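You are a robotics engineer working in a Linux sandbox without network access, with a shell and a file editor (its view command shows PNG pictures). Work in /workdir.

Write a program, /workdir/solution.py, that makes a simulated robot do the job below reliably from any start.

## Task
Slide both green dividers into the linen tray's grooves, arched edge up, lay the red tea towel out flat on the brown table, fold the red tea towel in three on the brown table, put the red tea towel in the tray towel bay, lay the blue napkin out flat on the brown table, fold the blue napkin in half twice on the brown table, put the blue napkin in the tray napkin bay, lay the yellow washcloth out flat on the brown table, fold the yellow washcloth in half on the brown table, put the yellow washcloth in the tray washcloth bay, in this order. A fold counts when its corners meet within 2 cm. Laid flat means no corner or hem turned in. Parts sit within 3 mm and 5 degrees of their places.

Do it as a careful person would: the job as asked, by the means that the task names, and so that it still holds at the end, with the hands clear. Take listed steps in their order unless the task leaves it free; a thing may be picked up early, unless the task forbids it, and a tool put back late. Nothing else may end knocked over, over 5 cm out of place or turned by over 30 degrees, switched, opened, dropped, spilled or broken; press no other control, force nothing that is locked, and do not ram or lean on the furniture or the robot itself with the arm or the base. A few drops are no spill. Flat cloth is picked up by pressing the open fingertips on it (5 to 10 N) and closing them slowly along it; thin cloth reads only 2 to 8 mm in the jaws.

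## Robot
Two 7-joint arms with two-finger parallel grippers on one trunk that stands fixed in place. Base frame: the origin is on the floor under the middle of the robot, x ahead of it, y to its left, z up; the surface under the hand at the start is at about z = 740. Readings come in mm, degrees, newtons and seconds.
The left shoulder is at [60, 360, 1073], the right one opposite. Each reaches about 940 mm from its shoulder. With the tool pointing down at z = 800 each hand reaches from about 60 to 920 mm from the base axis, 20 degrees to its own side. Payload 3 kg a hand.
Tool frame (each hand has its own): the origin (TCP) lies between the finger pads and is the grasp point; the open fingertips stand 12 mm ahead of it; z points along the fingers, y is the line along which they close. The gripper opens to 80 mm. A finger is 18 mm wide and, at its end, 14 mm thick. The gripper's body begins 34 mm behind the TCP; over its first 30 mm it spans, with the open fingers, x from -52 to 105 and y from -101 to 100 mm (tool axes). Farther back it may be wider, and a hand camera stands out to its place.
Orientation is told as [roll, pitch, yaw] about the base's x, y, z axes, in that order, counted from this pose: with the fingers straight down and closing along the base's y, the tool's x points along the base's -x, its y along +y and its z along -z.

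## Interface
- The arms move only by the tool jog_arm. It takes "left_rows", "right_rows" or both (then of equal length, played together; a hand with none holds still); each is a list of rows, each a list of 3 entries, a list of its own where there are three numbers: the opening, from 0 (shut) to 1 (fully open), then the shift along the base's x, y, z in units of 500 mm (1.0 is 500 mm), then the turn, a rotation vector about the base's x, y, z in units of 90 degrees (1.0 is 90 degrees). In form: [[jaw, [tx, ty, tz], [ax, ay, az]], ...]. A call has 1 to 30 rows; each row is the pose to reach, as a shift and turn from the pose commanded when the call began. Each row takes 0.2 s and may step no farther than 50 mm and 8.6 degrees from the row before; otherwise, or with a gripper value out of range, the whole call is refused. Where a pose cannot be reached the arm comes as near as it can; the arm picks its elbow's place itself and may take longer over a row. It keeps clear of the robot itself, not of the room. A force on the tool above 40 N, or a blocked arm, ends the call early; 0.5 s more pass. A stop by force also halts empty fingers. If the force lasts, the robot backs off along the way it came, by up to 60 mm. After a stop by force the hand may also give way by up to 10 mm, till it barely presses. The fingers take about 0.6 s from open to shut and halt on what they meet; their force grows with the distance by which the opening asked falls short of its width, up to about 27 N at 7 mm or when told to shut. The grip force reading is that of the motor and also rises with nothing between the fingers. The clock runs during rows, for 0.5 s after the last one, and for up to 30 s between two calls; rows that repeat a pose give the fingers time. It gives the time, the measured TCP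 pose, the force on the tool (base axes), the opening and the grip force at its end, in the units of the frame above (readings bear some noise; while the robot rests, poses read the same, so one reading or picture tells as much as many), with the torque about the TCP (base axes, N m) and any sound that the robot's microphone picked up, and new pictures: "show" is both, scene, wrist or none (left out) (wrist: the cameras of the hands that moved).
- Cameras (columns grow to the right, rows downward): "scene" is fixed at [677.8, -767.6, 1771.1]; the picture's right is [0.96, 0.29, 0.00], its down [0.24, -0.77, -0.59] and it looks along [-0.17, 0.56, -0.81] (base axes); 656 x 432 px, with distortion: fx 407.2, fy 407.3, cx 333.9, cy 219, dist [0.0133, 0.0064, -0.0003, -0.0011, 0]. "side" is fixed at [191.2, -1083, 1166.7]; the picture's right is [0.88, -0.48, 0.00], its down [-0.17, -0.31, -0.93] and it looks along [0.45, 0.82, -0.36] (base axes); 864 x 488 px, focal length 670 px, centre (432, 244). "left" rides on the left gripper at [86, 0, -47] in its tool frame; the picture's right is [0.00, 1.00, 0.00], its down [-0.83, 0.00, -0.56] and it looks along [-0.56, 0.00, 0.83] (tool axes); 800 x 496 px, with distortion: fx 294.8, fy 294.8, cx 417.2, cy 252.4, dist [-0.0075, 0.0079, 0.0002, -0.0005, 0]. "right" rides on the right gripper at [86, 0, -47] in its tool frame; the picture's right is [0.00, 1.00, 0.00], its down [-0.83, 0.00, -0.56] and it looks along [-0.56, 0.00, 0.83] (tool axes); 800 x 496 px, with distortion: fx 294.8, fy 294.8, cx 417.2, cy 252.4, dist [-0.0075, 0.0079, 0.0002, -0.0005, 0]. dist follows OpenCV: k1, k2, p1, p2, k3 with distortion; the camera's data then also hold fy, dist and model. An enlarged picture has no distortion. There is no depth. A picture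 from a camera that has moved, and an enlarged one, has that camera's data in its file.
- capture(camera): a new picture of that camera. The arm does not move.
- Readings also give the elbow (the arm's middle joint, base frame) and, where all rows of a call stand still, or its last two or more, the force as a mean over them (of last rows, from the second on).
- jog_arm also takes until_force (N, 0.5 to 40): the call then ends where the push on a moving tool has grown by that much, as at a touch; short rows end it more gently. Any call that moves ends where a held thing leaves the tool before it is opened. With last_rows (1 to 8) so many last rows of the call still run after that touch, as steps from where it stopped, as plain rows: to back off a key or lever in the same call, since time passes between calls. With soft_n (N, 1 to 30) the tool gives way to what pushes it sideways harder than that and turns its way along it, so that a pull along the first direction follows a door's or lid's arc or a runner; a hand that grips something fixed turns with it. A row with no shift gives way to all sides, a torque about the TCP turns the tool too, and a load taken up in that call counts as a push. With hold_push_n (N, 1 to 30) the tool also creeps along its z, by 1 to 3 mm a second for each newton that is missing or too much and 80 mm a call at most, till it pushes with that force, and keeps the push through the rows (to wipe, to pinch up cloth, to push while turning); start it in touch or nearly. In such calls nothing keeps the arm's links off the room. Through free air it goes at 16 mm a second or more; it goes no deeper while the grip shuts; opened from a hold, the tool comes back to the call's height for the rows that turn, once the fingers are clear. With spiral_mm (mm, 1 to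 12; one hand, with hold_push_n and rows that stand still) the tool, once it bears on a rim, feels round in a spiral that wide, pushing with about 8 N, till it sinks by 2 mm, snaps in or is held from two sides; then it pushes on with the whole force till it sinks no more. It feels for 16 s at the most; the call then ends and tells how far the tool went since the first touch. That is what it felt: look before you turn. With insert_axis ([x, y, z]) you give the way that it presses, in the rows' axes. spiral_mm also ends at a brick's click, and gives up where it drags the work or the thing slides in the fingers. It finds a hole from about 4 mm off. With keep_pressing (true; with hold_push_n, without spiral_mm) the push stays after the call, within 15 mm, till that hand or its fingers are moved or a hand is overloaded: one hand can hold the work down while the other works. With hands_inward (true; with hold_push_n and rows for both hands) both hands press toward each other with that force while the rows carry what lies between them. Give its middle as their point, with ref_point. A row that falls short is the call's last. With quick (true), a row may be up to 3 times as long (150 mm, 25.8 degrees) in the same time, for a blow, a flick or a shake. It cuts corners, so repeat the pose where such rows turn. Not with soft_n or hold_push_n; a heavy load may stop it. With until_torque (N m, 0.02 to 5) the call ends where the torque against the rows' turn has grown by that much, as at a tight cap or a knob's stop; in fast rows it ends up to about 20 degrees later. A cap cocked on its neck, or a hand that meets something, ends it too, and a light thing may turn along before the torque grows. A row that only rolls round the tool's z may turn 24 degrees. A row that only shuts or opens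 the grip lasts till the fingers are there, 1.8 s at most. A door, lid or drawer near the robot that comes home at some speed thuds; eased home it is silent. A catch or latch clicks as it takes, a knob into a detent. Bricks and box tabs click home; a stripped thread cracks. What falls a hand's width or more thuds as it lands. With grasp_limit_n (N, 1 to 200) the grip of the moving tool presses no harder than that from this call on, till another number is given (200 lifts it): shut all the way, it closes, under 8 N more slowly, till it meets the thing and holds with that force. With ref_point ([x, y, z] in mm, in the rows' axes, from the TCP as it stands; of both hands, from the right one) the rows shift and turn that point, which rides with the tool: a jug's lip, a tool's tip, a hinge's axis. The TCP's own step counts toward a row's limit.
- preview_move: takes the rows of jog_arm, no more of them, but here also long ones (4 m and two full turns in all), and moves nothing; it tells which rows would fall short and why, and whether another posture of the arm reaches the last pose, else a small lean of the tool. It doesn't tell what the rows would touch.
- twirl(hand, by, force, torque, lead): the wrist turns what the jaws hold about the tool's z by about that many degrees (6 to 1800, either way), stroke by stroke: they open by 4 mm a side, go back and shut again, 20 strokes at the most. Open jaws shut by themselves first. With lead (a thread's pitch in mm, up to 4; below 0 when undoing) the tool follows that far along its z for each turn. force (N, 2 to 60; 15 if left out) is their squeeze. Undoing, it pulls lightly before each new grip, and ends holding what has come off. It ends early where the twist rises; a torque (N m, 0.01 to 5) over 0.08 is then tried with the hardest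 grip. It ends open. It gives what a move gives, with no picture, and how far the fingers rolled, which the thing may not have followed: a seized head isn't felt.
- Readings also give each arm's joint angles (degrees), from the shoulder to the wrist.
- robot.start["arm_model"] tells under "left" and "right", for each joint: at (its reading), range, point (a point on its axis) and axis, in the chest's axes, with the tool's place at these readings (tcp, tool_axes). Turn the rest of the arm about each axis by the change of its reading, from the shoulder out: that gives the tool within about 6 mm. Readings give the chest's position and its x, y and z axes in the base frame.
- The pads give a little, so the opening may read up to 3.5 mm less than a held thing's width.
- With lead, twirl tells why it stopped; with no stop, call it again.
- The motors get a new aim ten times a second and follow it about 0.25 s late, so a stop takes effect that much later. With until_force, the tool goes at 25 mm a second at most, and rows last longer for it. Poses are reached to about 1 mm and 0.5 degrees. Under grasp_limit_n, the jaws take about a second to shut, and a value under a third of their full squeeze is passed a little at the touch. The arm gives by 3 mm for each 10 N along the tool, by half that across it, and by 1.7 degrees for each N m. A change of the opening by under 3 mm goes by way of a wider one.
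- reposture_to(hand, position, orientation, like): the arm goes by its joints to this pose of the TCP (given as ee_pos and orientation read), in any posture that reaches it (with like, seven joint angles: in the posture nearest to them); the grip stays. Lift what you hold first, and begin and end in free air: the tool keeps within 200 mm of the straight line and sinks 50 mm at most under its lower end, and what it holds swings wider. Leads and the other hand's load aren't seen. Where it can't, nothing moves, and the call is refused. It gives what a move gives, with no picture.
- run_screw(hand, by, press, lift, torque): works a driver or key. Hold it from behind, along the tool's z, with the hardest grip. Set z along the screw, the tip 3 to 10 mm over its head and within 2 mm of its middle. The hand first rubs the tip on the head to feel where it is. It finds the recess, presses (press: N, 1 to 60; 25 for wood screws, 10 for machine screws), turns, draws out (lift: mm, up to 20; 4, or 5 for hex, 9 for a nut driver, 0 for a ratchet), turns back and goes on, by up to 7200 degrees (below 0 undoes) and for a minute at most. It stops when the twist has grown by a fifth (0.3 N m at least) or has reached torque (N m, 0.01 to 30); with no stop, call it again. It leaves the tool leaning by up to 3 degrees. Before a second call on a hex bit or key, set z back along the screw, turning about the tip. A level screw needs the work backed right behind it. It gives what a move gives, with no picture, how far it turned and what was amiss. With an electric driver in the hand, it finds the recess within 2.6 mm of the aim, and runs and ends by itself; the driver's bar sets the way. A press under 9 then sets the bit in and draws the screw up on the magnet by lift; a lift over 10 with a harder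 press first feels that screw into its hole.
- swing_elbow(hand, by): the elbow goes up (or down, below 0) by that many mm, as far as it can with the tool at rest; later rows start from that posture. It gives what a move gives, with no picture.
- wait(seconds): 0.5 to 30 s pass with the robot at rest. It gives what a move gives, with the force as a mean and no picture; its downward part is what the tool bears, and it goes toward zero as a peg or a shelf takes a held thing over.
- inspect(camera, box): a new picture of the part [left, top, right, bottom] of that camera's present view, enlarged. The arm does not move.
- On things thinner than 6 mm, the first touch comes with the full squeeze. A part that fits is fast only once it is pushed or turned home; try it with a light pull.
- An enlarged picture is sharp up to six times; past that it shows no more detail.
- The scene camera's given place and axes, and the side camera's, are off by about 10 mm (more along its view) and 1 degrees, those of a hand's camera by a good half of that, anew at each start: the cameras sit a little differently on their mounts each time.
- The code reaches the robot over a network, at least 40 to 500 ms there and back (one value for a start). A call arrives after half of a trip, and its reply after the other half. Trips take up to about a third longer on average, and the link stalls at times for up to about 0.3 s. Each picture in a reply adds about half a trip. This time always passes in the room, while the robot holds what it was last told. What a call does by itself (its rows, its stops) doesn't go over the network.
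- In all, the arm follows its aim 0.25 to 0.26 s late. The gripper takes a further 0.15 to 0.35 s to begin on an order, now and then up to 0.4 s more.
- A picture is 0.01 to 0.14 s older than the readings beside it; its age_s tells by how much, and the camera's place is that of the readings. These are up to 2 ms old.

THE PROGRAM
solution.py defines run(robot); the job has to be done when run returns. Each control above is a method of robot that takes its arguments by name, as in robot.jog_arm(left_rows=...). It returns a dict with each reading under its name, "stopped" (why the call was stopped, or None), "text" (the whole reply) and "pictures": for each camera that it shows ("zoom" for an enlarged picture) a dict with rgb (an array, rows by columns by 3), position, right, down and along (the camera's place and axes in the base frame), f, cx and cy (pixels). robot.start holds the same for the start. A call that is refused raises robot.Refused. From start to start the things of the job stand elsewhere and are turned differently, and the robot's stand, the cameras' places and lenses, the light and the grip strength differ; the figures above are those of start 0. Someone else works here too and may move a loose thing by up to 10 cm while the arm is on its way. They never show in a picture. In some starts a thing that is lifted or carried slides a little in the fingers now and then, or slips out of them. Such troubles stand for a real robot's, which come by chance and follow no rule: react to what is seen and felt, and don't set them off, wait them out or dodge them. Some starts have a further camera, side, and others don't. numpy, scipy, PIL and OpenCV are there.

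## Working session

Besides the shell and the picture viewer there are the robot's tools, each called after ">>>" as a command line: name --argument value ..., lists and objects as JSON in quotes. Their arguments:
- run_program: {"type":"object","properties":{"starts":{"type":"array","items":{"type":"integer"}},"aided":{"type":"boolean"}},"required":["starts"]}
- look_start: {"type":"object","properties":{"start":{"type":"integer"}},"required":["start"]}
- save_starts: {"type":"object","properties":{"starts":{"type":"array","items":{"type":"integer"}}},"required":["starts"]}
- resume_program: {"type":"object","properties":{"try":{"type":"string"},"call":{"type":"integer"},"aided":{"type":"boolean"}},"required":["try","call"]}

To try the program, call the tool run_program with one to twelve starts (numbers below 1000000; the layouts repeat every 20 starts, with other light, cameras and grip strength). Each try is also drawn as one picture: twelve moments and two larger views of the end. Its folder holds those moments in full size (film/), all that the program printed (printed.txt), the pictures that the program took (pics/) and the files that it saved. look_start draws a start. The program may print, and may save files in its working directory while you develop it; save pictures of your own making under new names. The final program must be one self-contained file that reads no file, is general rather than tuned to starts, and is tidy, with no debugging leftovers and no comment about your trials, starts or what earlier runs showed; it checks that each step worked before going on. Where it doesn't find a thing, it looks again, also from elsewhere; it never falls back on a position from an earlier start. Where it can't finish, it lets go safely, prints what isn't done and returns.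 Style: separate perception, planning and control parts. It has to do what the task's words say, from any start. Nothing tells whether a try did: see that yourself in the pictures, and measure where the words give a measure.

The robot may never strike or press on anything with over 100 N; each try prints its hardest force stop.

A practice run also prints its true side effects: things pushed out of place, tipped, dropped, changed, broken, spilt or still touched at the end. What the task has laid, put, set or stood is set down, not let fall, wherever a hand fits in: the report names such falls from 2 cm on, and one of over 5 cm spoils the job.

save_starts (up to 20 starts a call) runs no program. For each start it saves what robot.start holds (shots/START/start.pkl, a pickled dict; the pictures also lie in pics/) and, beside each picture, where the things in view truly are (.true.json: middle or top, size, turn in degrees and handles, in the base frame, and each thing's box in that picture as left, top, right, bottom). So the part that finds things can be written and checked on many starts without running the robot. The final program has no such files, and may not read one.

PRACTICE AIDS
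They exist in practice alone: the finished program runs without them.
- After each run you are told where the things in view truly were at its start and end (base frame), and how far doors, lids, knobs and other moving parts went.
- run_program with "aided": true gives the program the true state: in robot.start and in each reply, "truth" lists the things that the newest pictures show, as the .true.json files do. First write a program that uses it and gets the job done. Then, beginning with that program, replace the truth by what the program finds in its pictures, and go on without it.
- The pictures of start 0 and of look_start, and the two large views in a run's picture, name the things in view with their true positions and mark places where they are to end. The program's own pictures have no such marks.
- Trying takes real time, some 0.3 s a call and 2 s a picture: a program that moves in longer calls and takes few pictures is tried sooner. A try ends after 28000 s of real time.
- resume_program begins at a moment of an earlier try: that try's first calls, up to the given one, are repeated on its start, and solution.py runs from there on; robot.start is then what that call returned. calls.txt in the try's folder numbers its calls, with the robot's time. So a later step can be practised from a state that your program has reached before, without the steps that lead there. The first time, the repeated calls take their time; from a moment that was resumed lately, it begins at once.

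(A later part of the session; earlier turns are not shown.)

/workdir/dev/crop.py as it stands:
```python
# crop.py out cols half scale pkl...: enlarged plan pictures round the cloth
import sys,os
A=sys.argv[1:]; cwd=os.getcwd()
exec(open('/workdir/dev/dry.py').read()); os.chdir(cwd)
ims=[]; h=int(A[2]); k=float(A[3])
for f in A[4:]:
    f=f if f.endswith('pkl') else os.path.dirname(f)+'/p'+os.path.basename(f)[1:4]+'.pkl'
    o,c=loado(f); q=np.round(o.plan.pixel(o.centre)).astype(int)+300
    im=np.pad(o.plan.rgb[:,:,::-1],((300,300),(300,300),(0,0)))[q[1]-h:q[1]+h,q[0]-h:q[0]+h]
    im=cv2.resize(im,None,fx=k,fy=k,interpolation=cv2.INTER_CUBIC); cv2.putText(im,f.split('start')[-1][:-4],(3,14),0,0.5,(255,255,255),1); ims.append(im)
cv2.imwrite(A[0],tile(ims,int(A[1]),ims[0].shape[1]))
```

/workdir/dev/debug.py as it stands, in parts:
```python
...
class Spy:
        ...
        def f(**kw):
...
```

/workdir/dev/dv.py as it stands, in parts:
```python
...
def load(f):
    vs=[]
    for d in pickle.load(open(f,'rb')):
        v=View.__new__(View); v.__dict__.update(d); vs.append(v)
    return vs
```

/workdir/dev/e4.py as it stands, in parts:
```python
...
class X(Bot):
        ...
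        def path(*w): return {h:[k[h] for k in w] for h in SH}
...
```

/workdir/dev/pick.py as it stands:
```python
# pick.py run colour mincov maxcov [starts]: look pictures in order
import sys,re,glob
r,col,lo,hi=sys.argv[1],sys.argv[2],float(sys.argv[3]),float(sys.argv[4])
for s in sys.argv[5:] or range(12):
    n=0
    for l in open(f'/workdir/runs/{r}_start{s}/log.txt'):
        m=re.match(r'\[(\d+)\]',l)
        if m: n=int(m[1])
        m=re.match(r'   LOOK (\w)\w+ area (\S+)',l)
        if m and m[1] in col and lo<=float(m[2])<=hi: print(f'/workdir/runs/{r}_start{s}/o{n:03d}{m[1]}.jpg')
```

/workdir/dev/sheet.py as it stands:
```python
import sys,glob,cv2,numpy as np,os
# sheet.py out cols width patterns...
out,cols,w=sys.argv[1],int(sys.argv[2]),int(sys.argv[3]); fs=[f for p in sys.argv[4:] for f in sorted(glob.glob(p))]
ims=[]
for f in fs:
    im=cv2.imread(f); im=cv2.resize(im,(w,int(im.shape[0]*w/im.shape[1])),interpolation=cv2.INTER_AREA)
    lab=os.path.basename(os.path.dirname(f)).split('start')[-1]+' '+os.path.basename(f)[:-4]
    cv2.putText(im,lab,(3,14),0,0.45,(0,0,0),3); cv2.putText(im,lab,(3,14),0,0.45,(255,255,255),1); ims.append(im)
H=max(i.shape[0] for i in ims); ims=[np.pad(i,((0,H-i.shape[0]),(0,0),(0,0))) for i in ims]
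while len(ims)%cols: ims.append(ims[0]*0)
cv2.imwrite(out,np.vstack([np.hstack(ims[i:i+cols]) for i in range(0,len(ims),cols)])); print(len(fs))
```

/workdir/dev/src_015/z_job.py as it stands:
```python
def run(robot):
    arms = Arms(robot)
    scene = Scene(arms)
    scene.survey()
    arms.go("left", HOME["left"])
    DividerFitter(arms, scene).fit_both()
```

View /workdir/v/a.png

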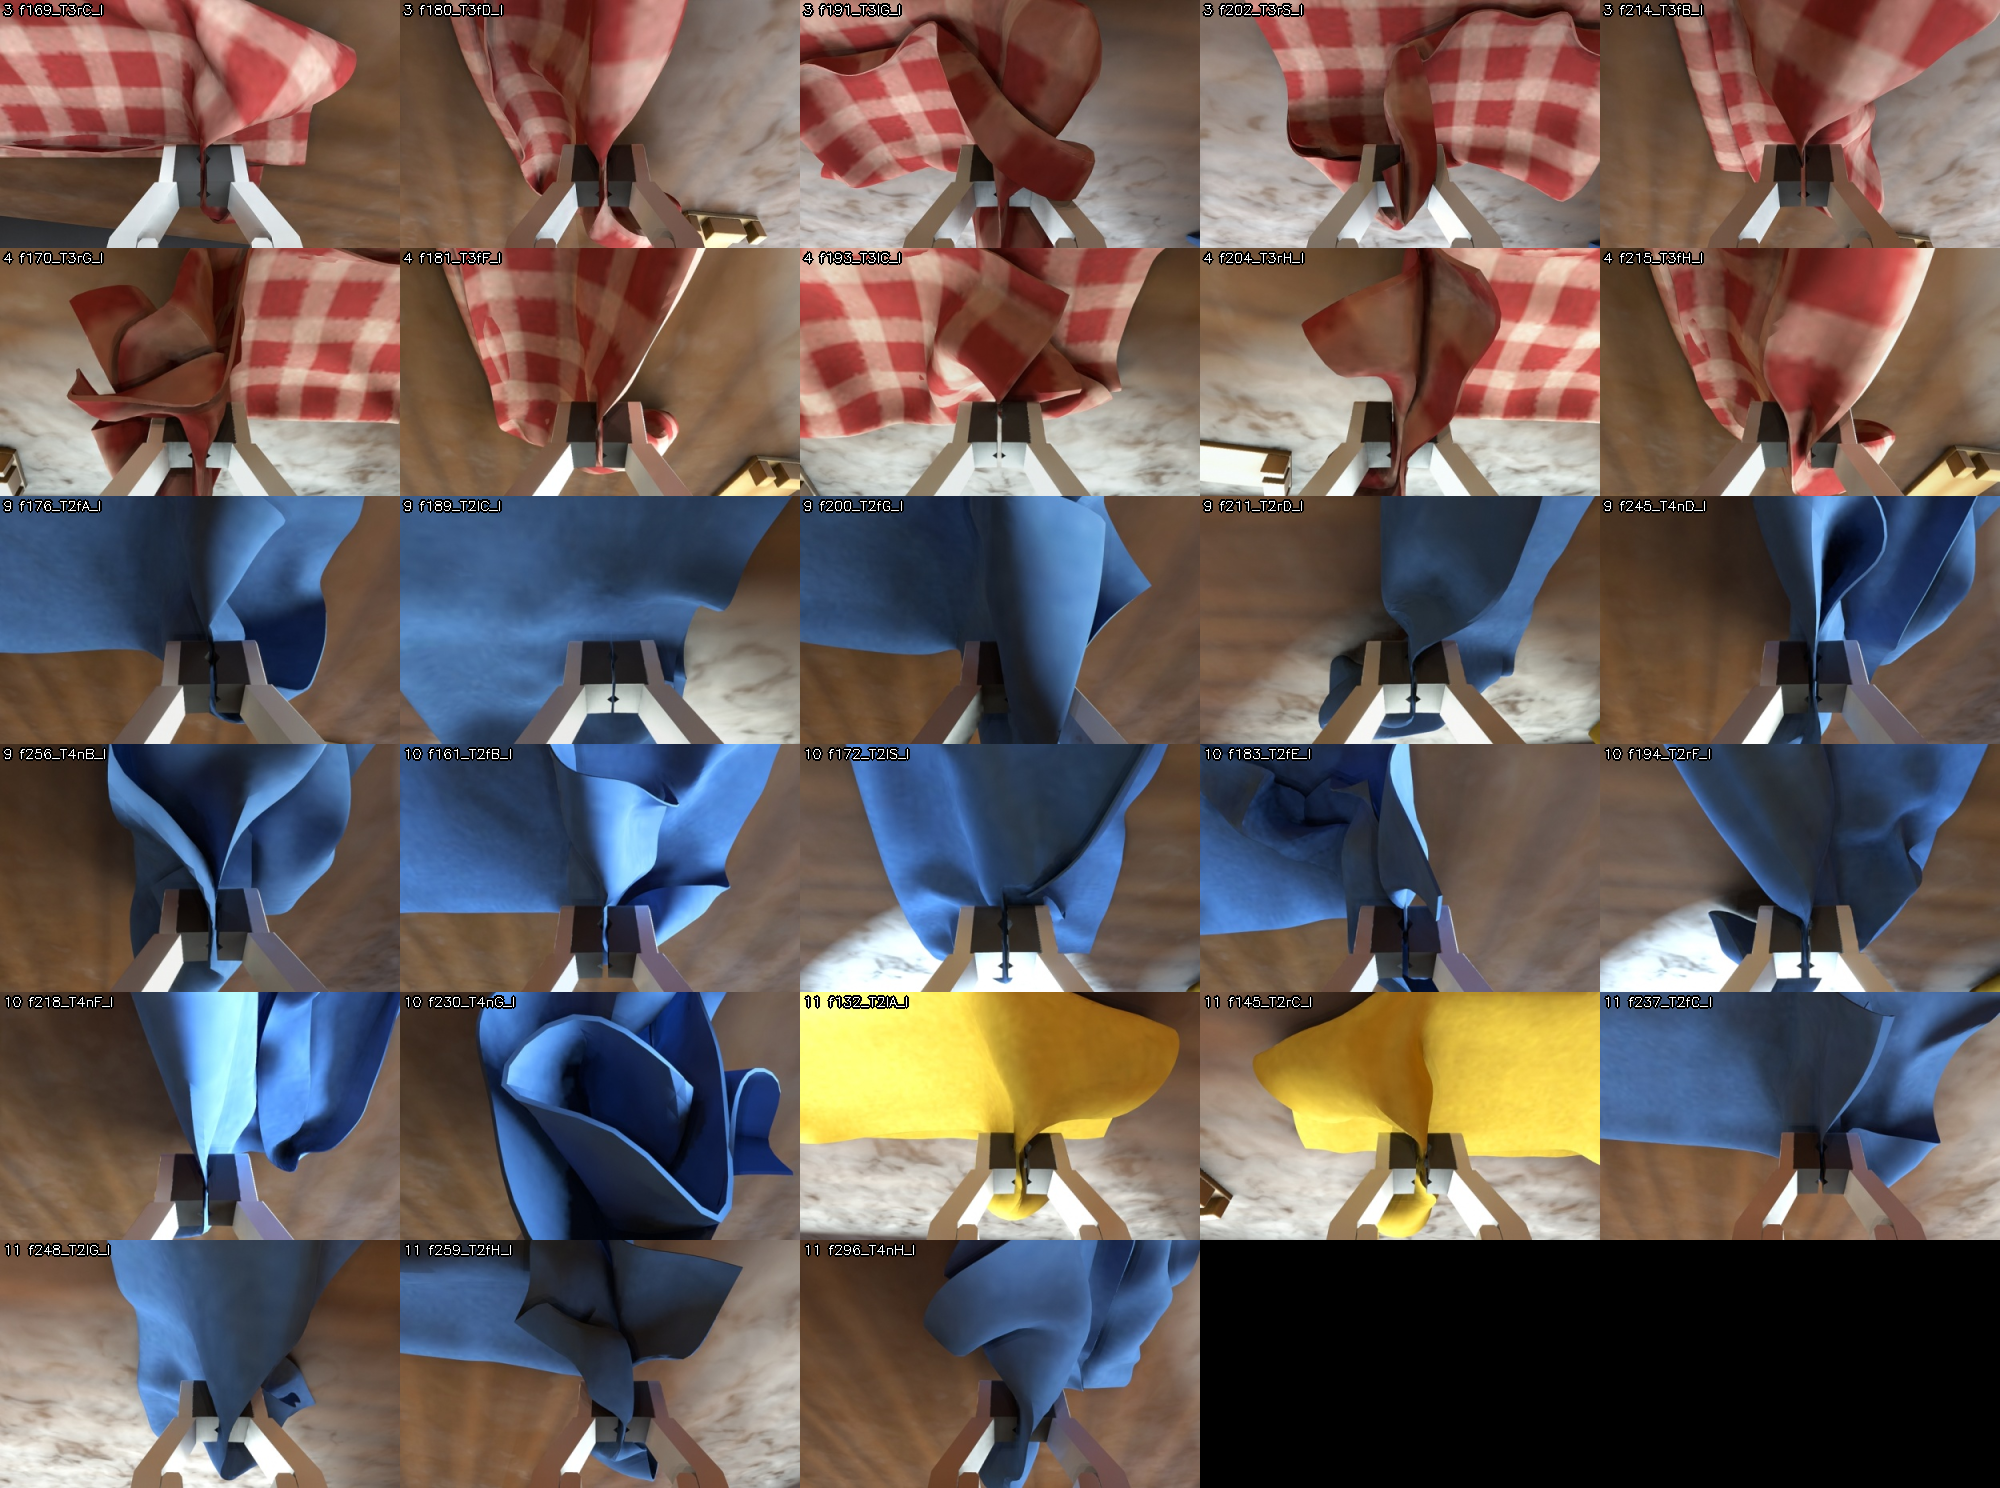

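```bash
cd /workdir; python3 dev/sheet.py v/a.png 2 900 start0/pics/000_scene.png start0/pics/000_side.png; cat dev/x4.py | cut -c1-240; sed -n 1,80p src/e_plan.py
```

```text
2
def rect(x0,x1,y0,y1,a=0):
    p=Plan.__new__(Plan); p.origin=vec(100,-300); p.cell=1.; st=np.arange(860.); p.xy=p.origin+np.stack(np.meshgrid(st,st,indexing='ij'),-1); p.seen=np.ones((860,860),bool); p.rgb=np.zeros((860,860,3),np.uint8)
    d=p.xy-((x0+x1)/2,(y0+y1)/2)
    return Outline(p,(abs(d@toward(a))<(x1-x0)/2)&(abs(d@toward(a+90))<(y1-y0)/2))
def EXP(robot,key):
    Z=810
    arms=Arms(robot); sc=Scene(arms); ry=[-55,16][key%2]; sc.table_z,sc.near_x,sc.wall_y,sc.rest_y,sc.tray=Z,300,628,ry,Tray((625,-480),0)
    L=Linen.__new__(Linen); L.arms,L.scene,L.z=arms,sc,Z; H=L.hands=ClothHands(arms,sc); y=ry+45
    H.holding=lambda *h:True; arms.view=lambda *a:None; arms.width=lambda h:3
    mv=arms.move
    def move(paths,**k):
        if 'hold_push_n' in k: k={}
        r=mv(paths,**k)
        if not r: log('NOTE FAILED',sys._getframe(1).f_code.co_name,[(arms.pose(h).at-Step(*p[-1]).at) for h,p in paths.items() if Step(*p[-1]).at is not None])
        return r
    arms.move=move
    wrap(Arms,'can_move',lambda r,*a: log('NOTE can_move',r)); wrap(Arms,'fly',lambda r,s,h,p: r or log('NOTE nofly',h,p.at))
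    sc.rest_at=vec(700,-142); F1,F2=NAPKIN.folds
    A=[lambda:L.fold(NAPKIN,rect(380,672,y,y+292),F1),lambda:L.fold(NAPKIN,rect(380,672,143,288),F2),lambda:L.stow(NAPKIN,rect(470,615,140,285),(-1,0)),lambda:L.fold(NAPKIN,rect(380,672,y,y+292,8),F1)]
    B=[lambda:L.fold(NAPKIN,rect(380,672,y,y+292,-8),F1),lambda:L.fold_by_end(NAPKIN,rect(380,672,143,288),F2),lambda:L.stow(NAPKIN,rect(450,595,140,285),(1,0)),lambda:L.stow(TOWEL,rect(480,620,32,284),(0,1))]
    C=[lambda:L.fold(TOWEL,rect(355,775,y,y+252),TOWEL.folds[0]),lambda:L.stow(TOWEL,rect(480,620,32,284),(-1,0)),lambda:L.fold(WASHCLOTH,rect(380,645,y,y+260),WASHCLOTH.folds[0]),
       lambda:L.stow(WASHCLOTH,rect(410,542,18,278),(0,1))]
    for i,f in enumerate([A,B,C][key//2%3]):
        H.view_of(vec(500,130)); t=arms.reading['t']; r=f(); log('NOTE',i,r and getattr(r,'kind',r),round(arms.reading['t']-t))

# ======================================================================================
# Planning: reach, viewpoints and divider grasps
# ======================================================================================

def stretch(hand, pose):
    """The distance from shoulder to wrist with the tool at this pose."""
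    span = pose.at - WRIST_BACK * pose.axes[:, 2] - SHOULDER[hand]
    along = span @ pose.axes[:, 2]
    return math.hypot(along, math.sqrt(max(span @ span - along ** 2, 0)) - WRIST_ASIDE)


def reach_margin(hand, pose):
    return ARM_LENGTH - stretch(hand, pose)


def within_reach(hand, pose):
    """The pose, moved in or out at its height if the arm cannot stretch or fold that far."""
    outward = unit(lifted(pose.at - WRIST_BACK * pose.axes[:, 2] - SHOULDER[hand], 0))
    for _ in range(8):
        now = stretch(hand, pose)
        if ARM_FOLDED - 6 <= now <= ARM_LENGTH - 4:
            break
        pose = Pose(pose.at + outward * (np.clip(now, ARM_FOLDED - 6, ARM_LENGTH - 4) - now), pose.axes)
    return pose


def easy_yaw(hand, at):
    """The yaw at which the last joint stands in the middle of its range."""
    return heading(at[:2] - SHOULDER[hand][:2]) + (-45 if hand == "left" else 45)


def twist(hand, pose):
    """How far the tool is turned from its easy yaw; the wrist allows about 160 either way."""
    forward = -pose.axes[:2, 0] - left_of(pose.axes[:2, 1])
    return (heading(forward) - easy_yaw(hand, pose.at) + 180) % 360 - 180


def feasible(hand, pose):
    return ARM_FOLDED < stretch(hand, pose) < ARM_LENGTH - 6 and abs(twist(hand, pose)) < 157


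def upright_posture(model, chest, hand, pose):
    """The joint angles that give this tool pose with the elbow straight up."""
    def miss(free):
        at, axes = vec(*model["tcp"]), np.transpose(model["tool_axes"])
        changes = np.insert(free, 2, 0) - model["at"]
        for point, axis, change in reversed(list(zip(model["point"], model["axis"], changes))):
            rotation = turn(axis, change)
            at, axes = point + rotation @ (at - point), rotation @ axes
        return np.r_[chest + at - pose.at, 200 * Rotation.from_matrix(axes @ pose.axes.T).as_rotvec()]

    bearing = heading(pose.at - SHOULDER[hand]) * model["axis"][0][2]
    guess = vec(bearing, 0, 110, 0, 70, -45 + twist(hand, pose) * model["axis"][6][2])
    return np.insert(least_squares(miss, guess).x, 2, 0)


def flipped(pose):
    """The same grasp with the two fingers changing places."""
    return Pose(pose.at, pose.axes * (-1, -1, 1))


def viewpoint(target, height, yaw, pitch):
    """The tool pose whose camera looks at a target from this height above it."""
    axes = tool(yaw, pitch)
    along = axes @ CAMERA_ALONG
    return Pose(target + along * height / along[2] - axes @ CAMERA_AT, axes)


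def overhead(hand, target, height, yaw, pitch=32):
    """A viewpoint within reach, with the picture's rows level with yaw or its opposite."""
    for lower in np.arange(1, 0.5, -0.05):
        for slant, angle in itertools.product((0, 8, 16), (yaw, yaw + 180)):
            pose = viewpoint(target, height * lower, angle, pitch - slant)
            if feasible(hand, pose):
                return pose
    return viewpoint(target, height, yaw, pitch)


def compose(a, b):
```

View /workdir/v/a.png

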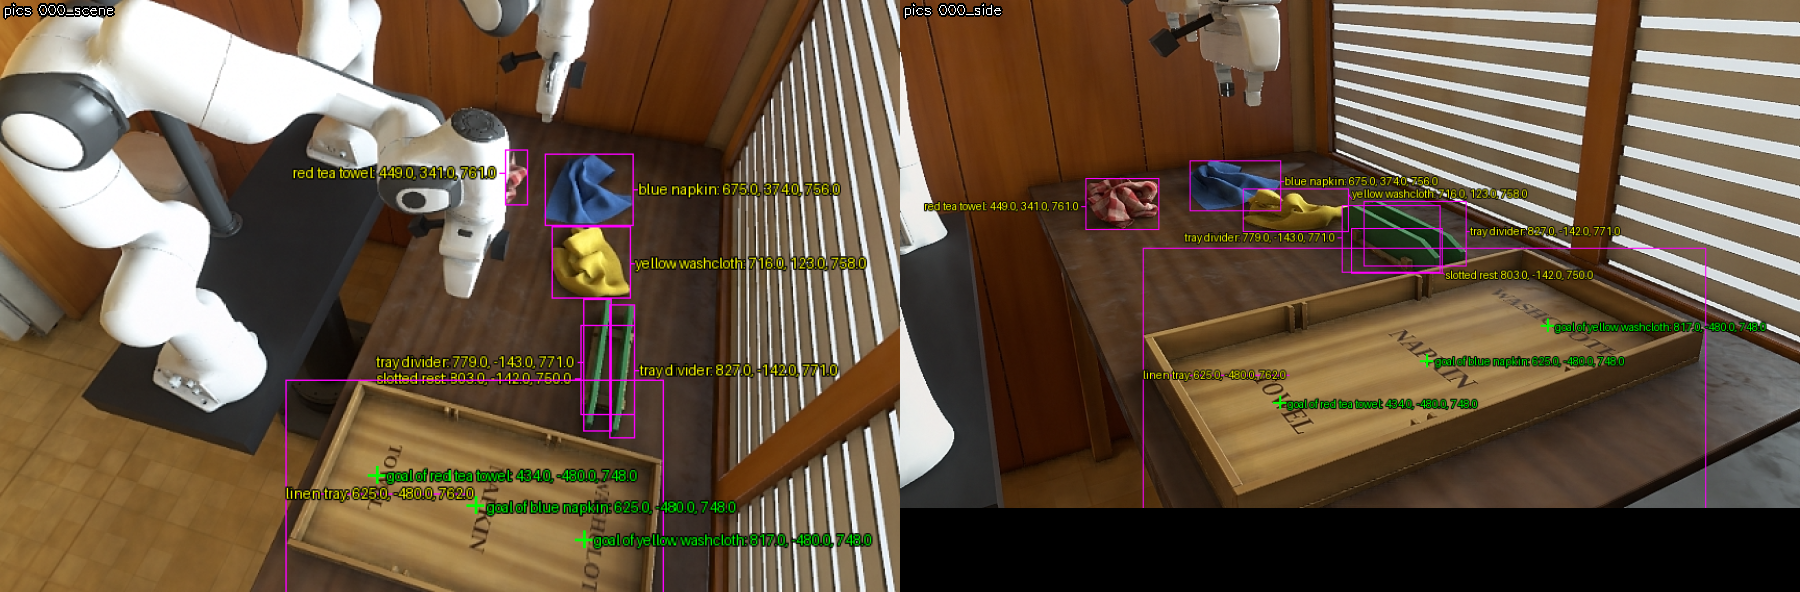

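```bash
cd /workdir; python3 - <<'E'
import json,numpy as np
c=json.load(open('start0/pics/000_scene.json'))
def bp(u,v,z):
    d=np.array(c['along'])+np.array(c['right'])*(u-c['cx'])/c['f']+np.array(c['down'])*(v-c['cy'])/c['f']; p=np.array(c['position']); return p+d*(z-p[2])/d[2]
for u,v in((258,455),(367,190),(83,408),(250,570),(400,260)): print(bp(u*656/900,v*656/900,740).round())
E
python3 dev/crop.py v/a.png 7 260 0.55 $(python3 dev/pick.py 017 rby 0.86 1.2 1 2 3 4 5 8 10 11)
```

```text
[ 202. -509.  740.]
[121. 226. 740.]
[-181. -525.  740.]
[ 287. -692.  740.]
[291.  23. 740.]
```

View /workdir/v/a.png

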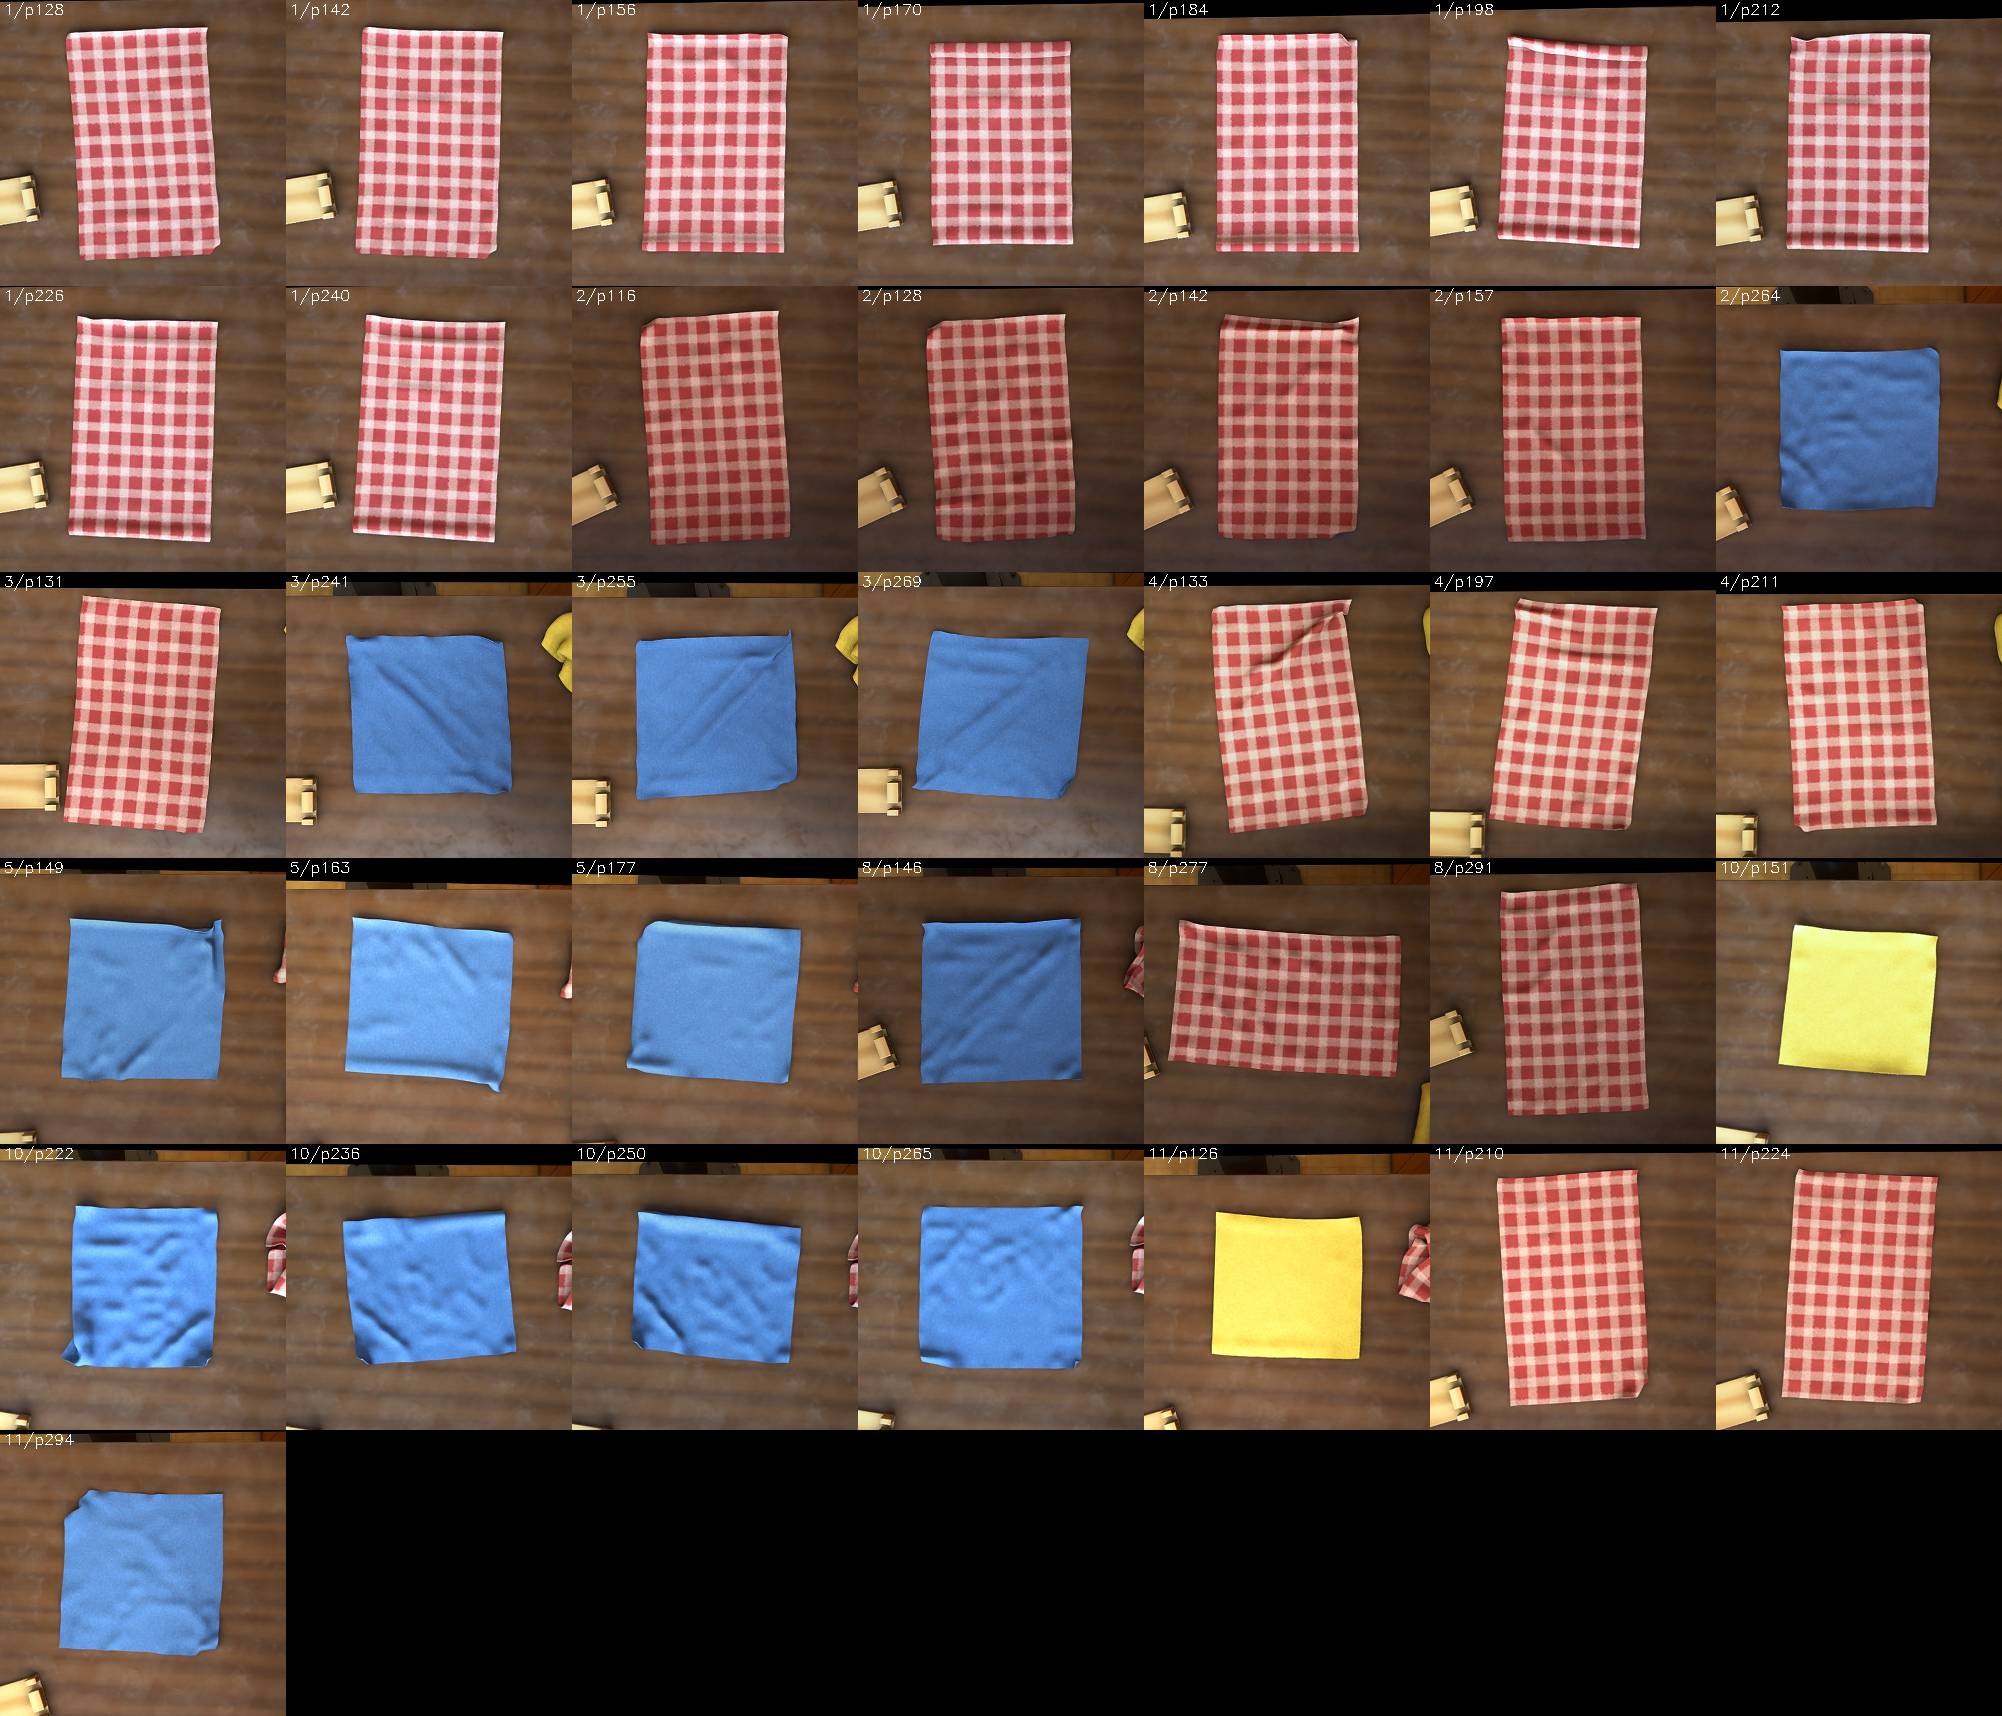

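```bash
cd /workdir; ls shots | head -30; ls shots/0 shots/0/pics; python3 - <<'E'
import cv2,numpy as np
a=cv2.imread('shots/0/pics/000_scene.png') if __import__('os').path.exists('shots/0/pics/000_scene.png') else cv2.imread('start0/pics/000_scene.png')
a=cv2.resize(a[0:432,0:400],None,fx=2.5,fy=2.5,interpolation=cv2.INTER_CUBIC)
a=(255*(a/255.)**0.6).astype(np.uint8)
b=cv2.imread('start0/pics/000_side.png')[:,:300]; b=cv2.resize(b,None,fx=2.2131,fy=2.2131); b=(255*(b/255.)**0.6).astype(np.uint8)
cv2.imwrite('v/a.png',np.hstack([a,b[:1080]]))
E
```

```text
0
1
10
11
12
13
14
15
16
17
18
19
2
3
4
5
6
7
8
9
shots/0:
pics
start.pkl

shots/0/pics:
000_left.json
000_left.png
000_left.true.json
000_right.json
000_right.png
000_right.true.json
000_scene.json
000_scene.png
000_scene.true.json
000_side.json
000_side.png
000_side.true.json
```

View /workdir/v/a.png

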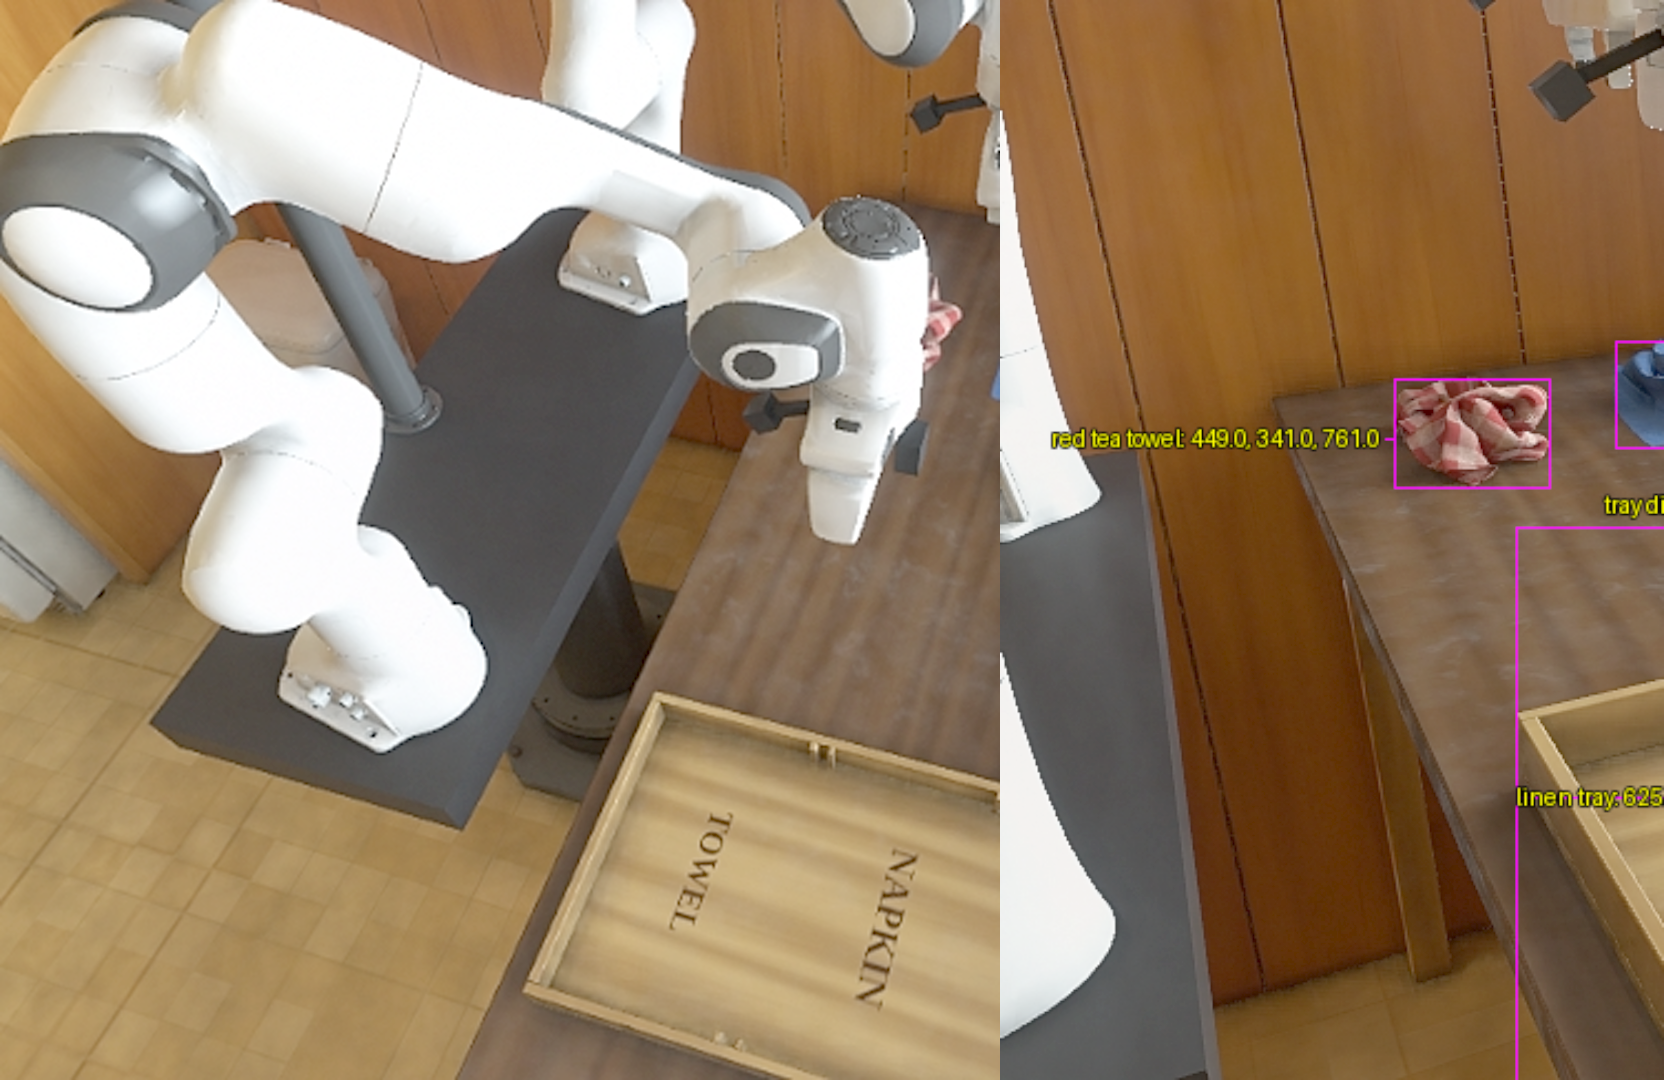

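```bash
cd /workdir; python3 - <<'E'
import json,numpy as np,pickle
def bp(c,u,v,z):
    d=np.array(c['along'])+np.array(c['right'])*(u-c['cx'])/c['f']+np.array(c['down'])*(v-c['cy'])/c['f']; p=np.array(c['position']); return (p+d*(z-p[2])/d[2]).round()
c=json.load(open('start0/pics/000_scene.json'))
for u,v in((447,806),(682,358),(152,720),(462,828),(740,450),(457,1078)): print(bp(c,u/2.5,v/2.5,740),bp(c,u/2.5,v/2.5,680))
c=json.load(open('start0/pics/000_side.json'))
for u,v in((1138,452),(1208,1070),(1272,400),(1550,1078)): print(bp(c,(u-1000)/2.2131,v/2.2131,740))
E
grep -h '^scene' runs/01[57]_start*/log.txt | sort | uniq | head -30; grep -h '^scene' runs/009_start*/log.txt | head -3
```

```text
[ 166. -494.  740.] [ 136. -478.  680.]
[149. 209. 740.] [118. 265. 680.]
[-199. -500.  740.] [-250. -485.  680.]
[ 193. -511.  740.] [ 165. -496.  680.]
[290.  67. 740.] [268. 115. 680.]
[ 305. -721.  740.] [ 283. -718.  680.]
[152. 471. 740.]
[ 156. -498.  740.]
[282. 609. 740.]
[ 279. -570.  740.]
scene 740.0108161055437 298.0 634.0 -40.1843078112085
scene 740.0409099338312 296.0 631.0 -28.743221468570667
scene 740.0892696989071 296.0 634.0 -50.90635788072149
scene 740.1097330294132 298.0 631.0 -38.11257360683297
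scene 740.2517543614827 295.0 631.0 -28.788261192785626
scene 740.266138956976 298.0 634.0 -40.42435967544195
scene 740.2793798563 298.0 630.0 -38.12160965874047
scene 740.3186622971684 246.0 682.0 15.527984652207977
scene 740.354207196883 297.0 631.0 -36.80269789081143
scene 740.375214888708 296.0 633.0 -49.58805146407241
scene 740.3888950453254 297.0 633.0 -60.53135267314735
scene 740.452845872403 247.0 682.0 15.603531720956795
scene 740.4601620516873 299.0 629.0 -55.28567333071558
scene 740.5000400467661 297.0 634.0 -60.71705167533213
scene 740.668657449422 297.0 630.0 -38.686701103406904
scene 740.7309211377541 299.0 629.0 -54.806855044092586
scene 740.8029310395746 297.0 632.0 -36.56201636680602
scene 740.858558271699 296.0 631.0 -37.62545045650555
scene 740.9762751300684 296.0 630.0 -37.9243260096965
scene 741.03623568989 298.0 629.0 -57.70241312741989
scene 741.1096972659482 296.0 632.0 -37.709018326132934
scene 741.3771902525273 297.0 629.0 -45.873209202286816
scene 741.4956697801272 298.0 631.0 -56.99994548137779
scene 741.6070756443323 297.0 628.0 -45.82747156070437
scene 740.3714635665903 297.0 633.0 -49.89292224061916
scene 741.1223738545888 298.0 629.0 -57.639813875217655
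scene 740.5399687834245 297.0 634.0 -61.08848877364716
```

```bash
cd /workdir; python3 - <<'E'
import glob,subprocess,re
fs=[]
for r,s in (('017',0),('017',4),('017',11),('017',2),('017',3)):
    d=f'runs/{r}_start{s}/'
    b=sorted(glob.glob(d+'b[0-9][0-9][0-9]r*.jpg'))[0]; n=int(b.split('/')[-1][1:4])
    def last(p): return [f for f in sorted(glob.glob(d+p)) if int(f.split('/')[-1][1:4])<n][-1]
    fs+=[last('o*r.jpg'),last('c*_F1_r.jpg'),last('s*lay_in_side.jpg') if glob.glob(d+'s*lay_in_side.jpg') else last('s*lay_in_scene.jpg'),last('f*layhang_r.jpg'),b]
subprocess.run(['python3','dev/sheet.py','v/a.png','5','380']+fs)
E
```

```text
25
```

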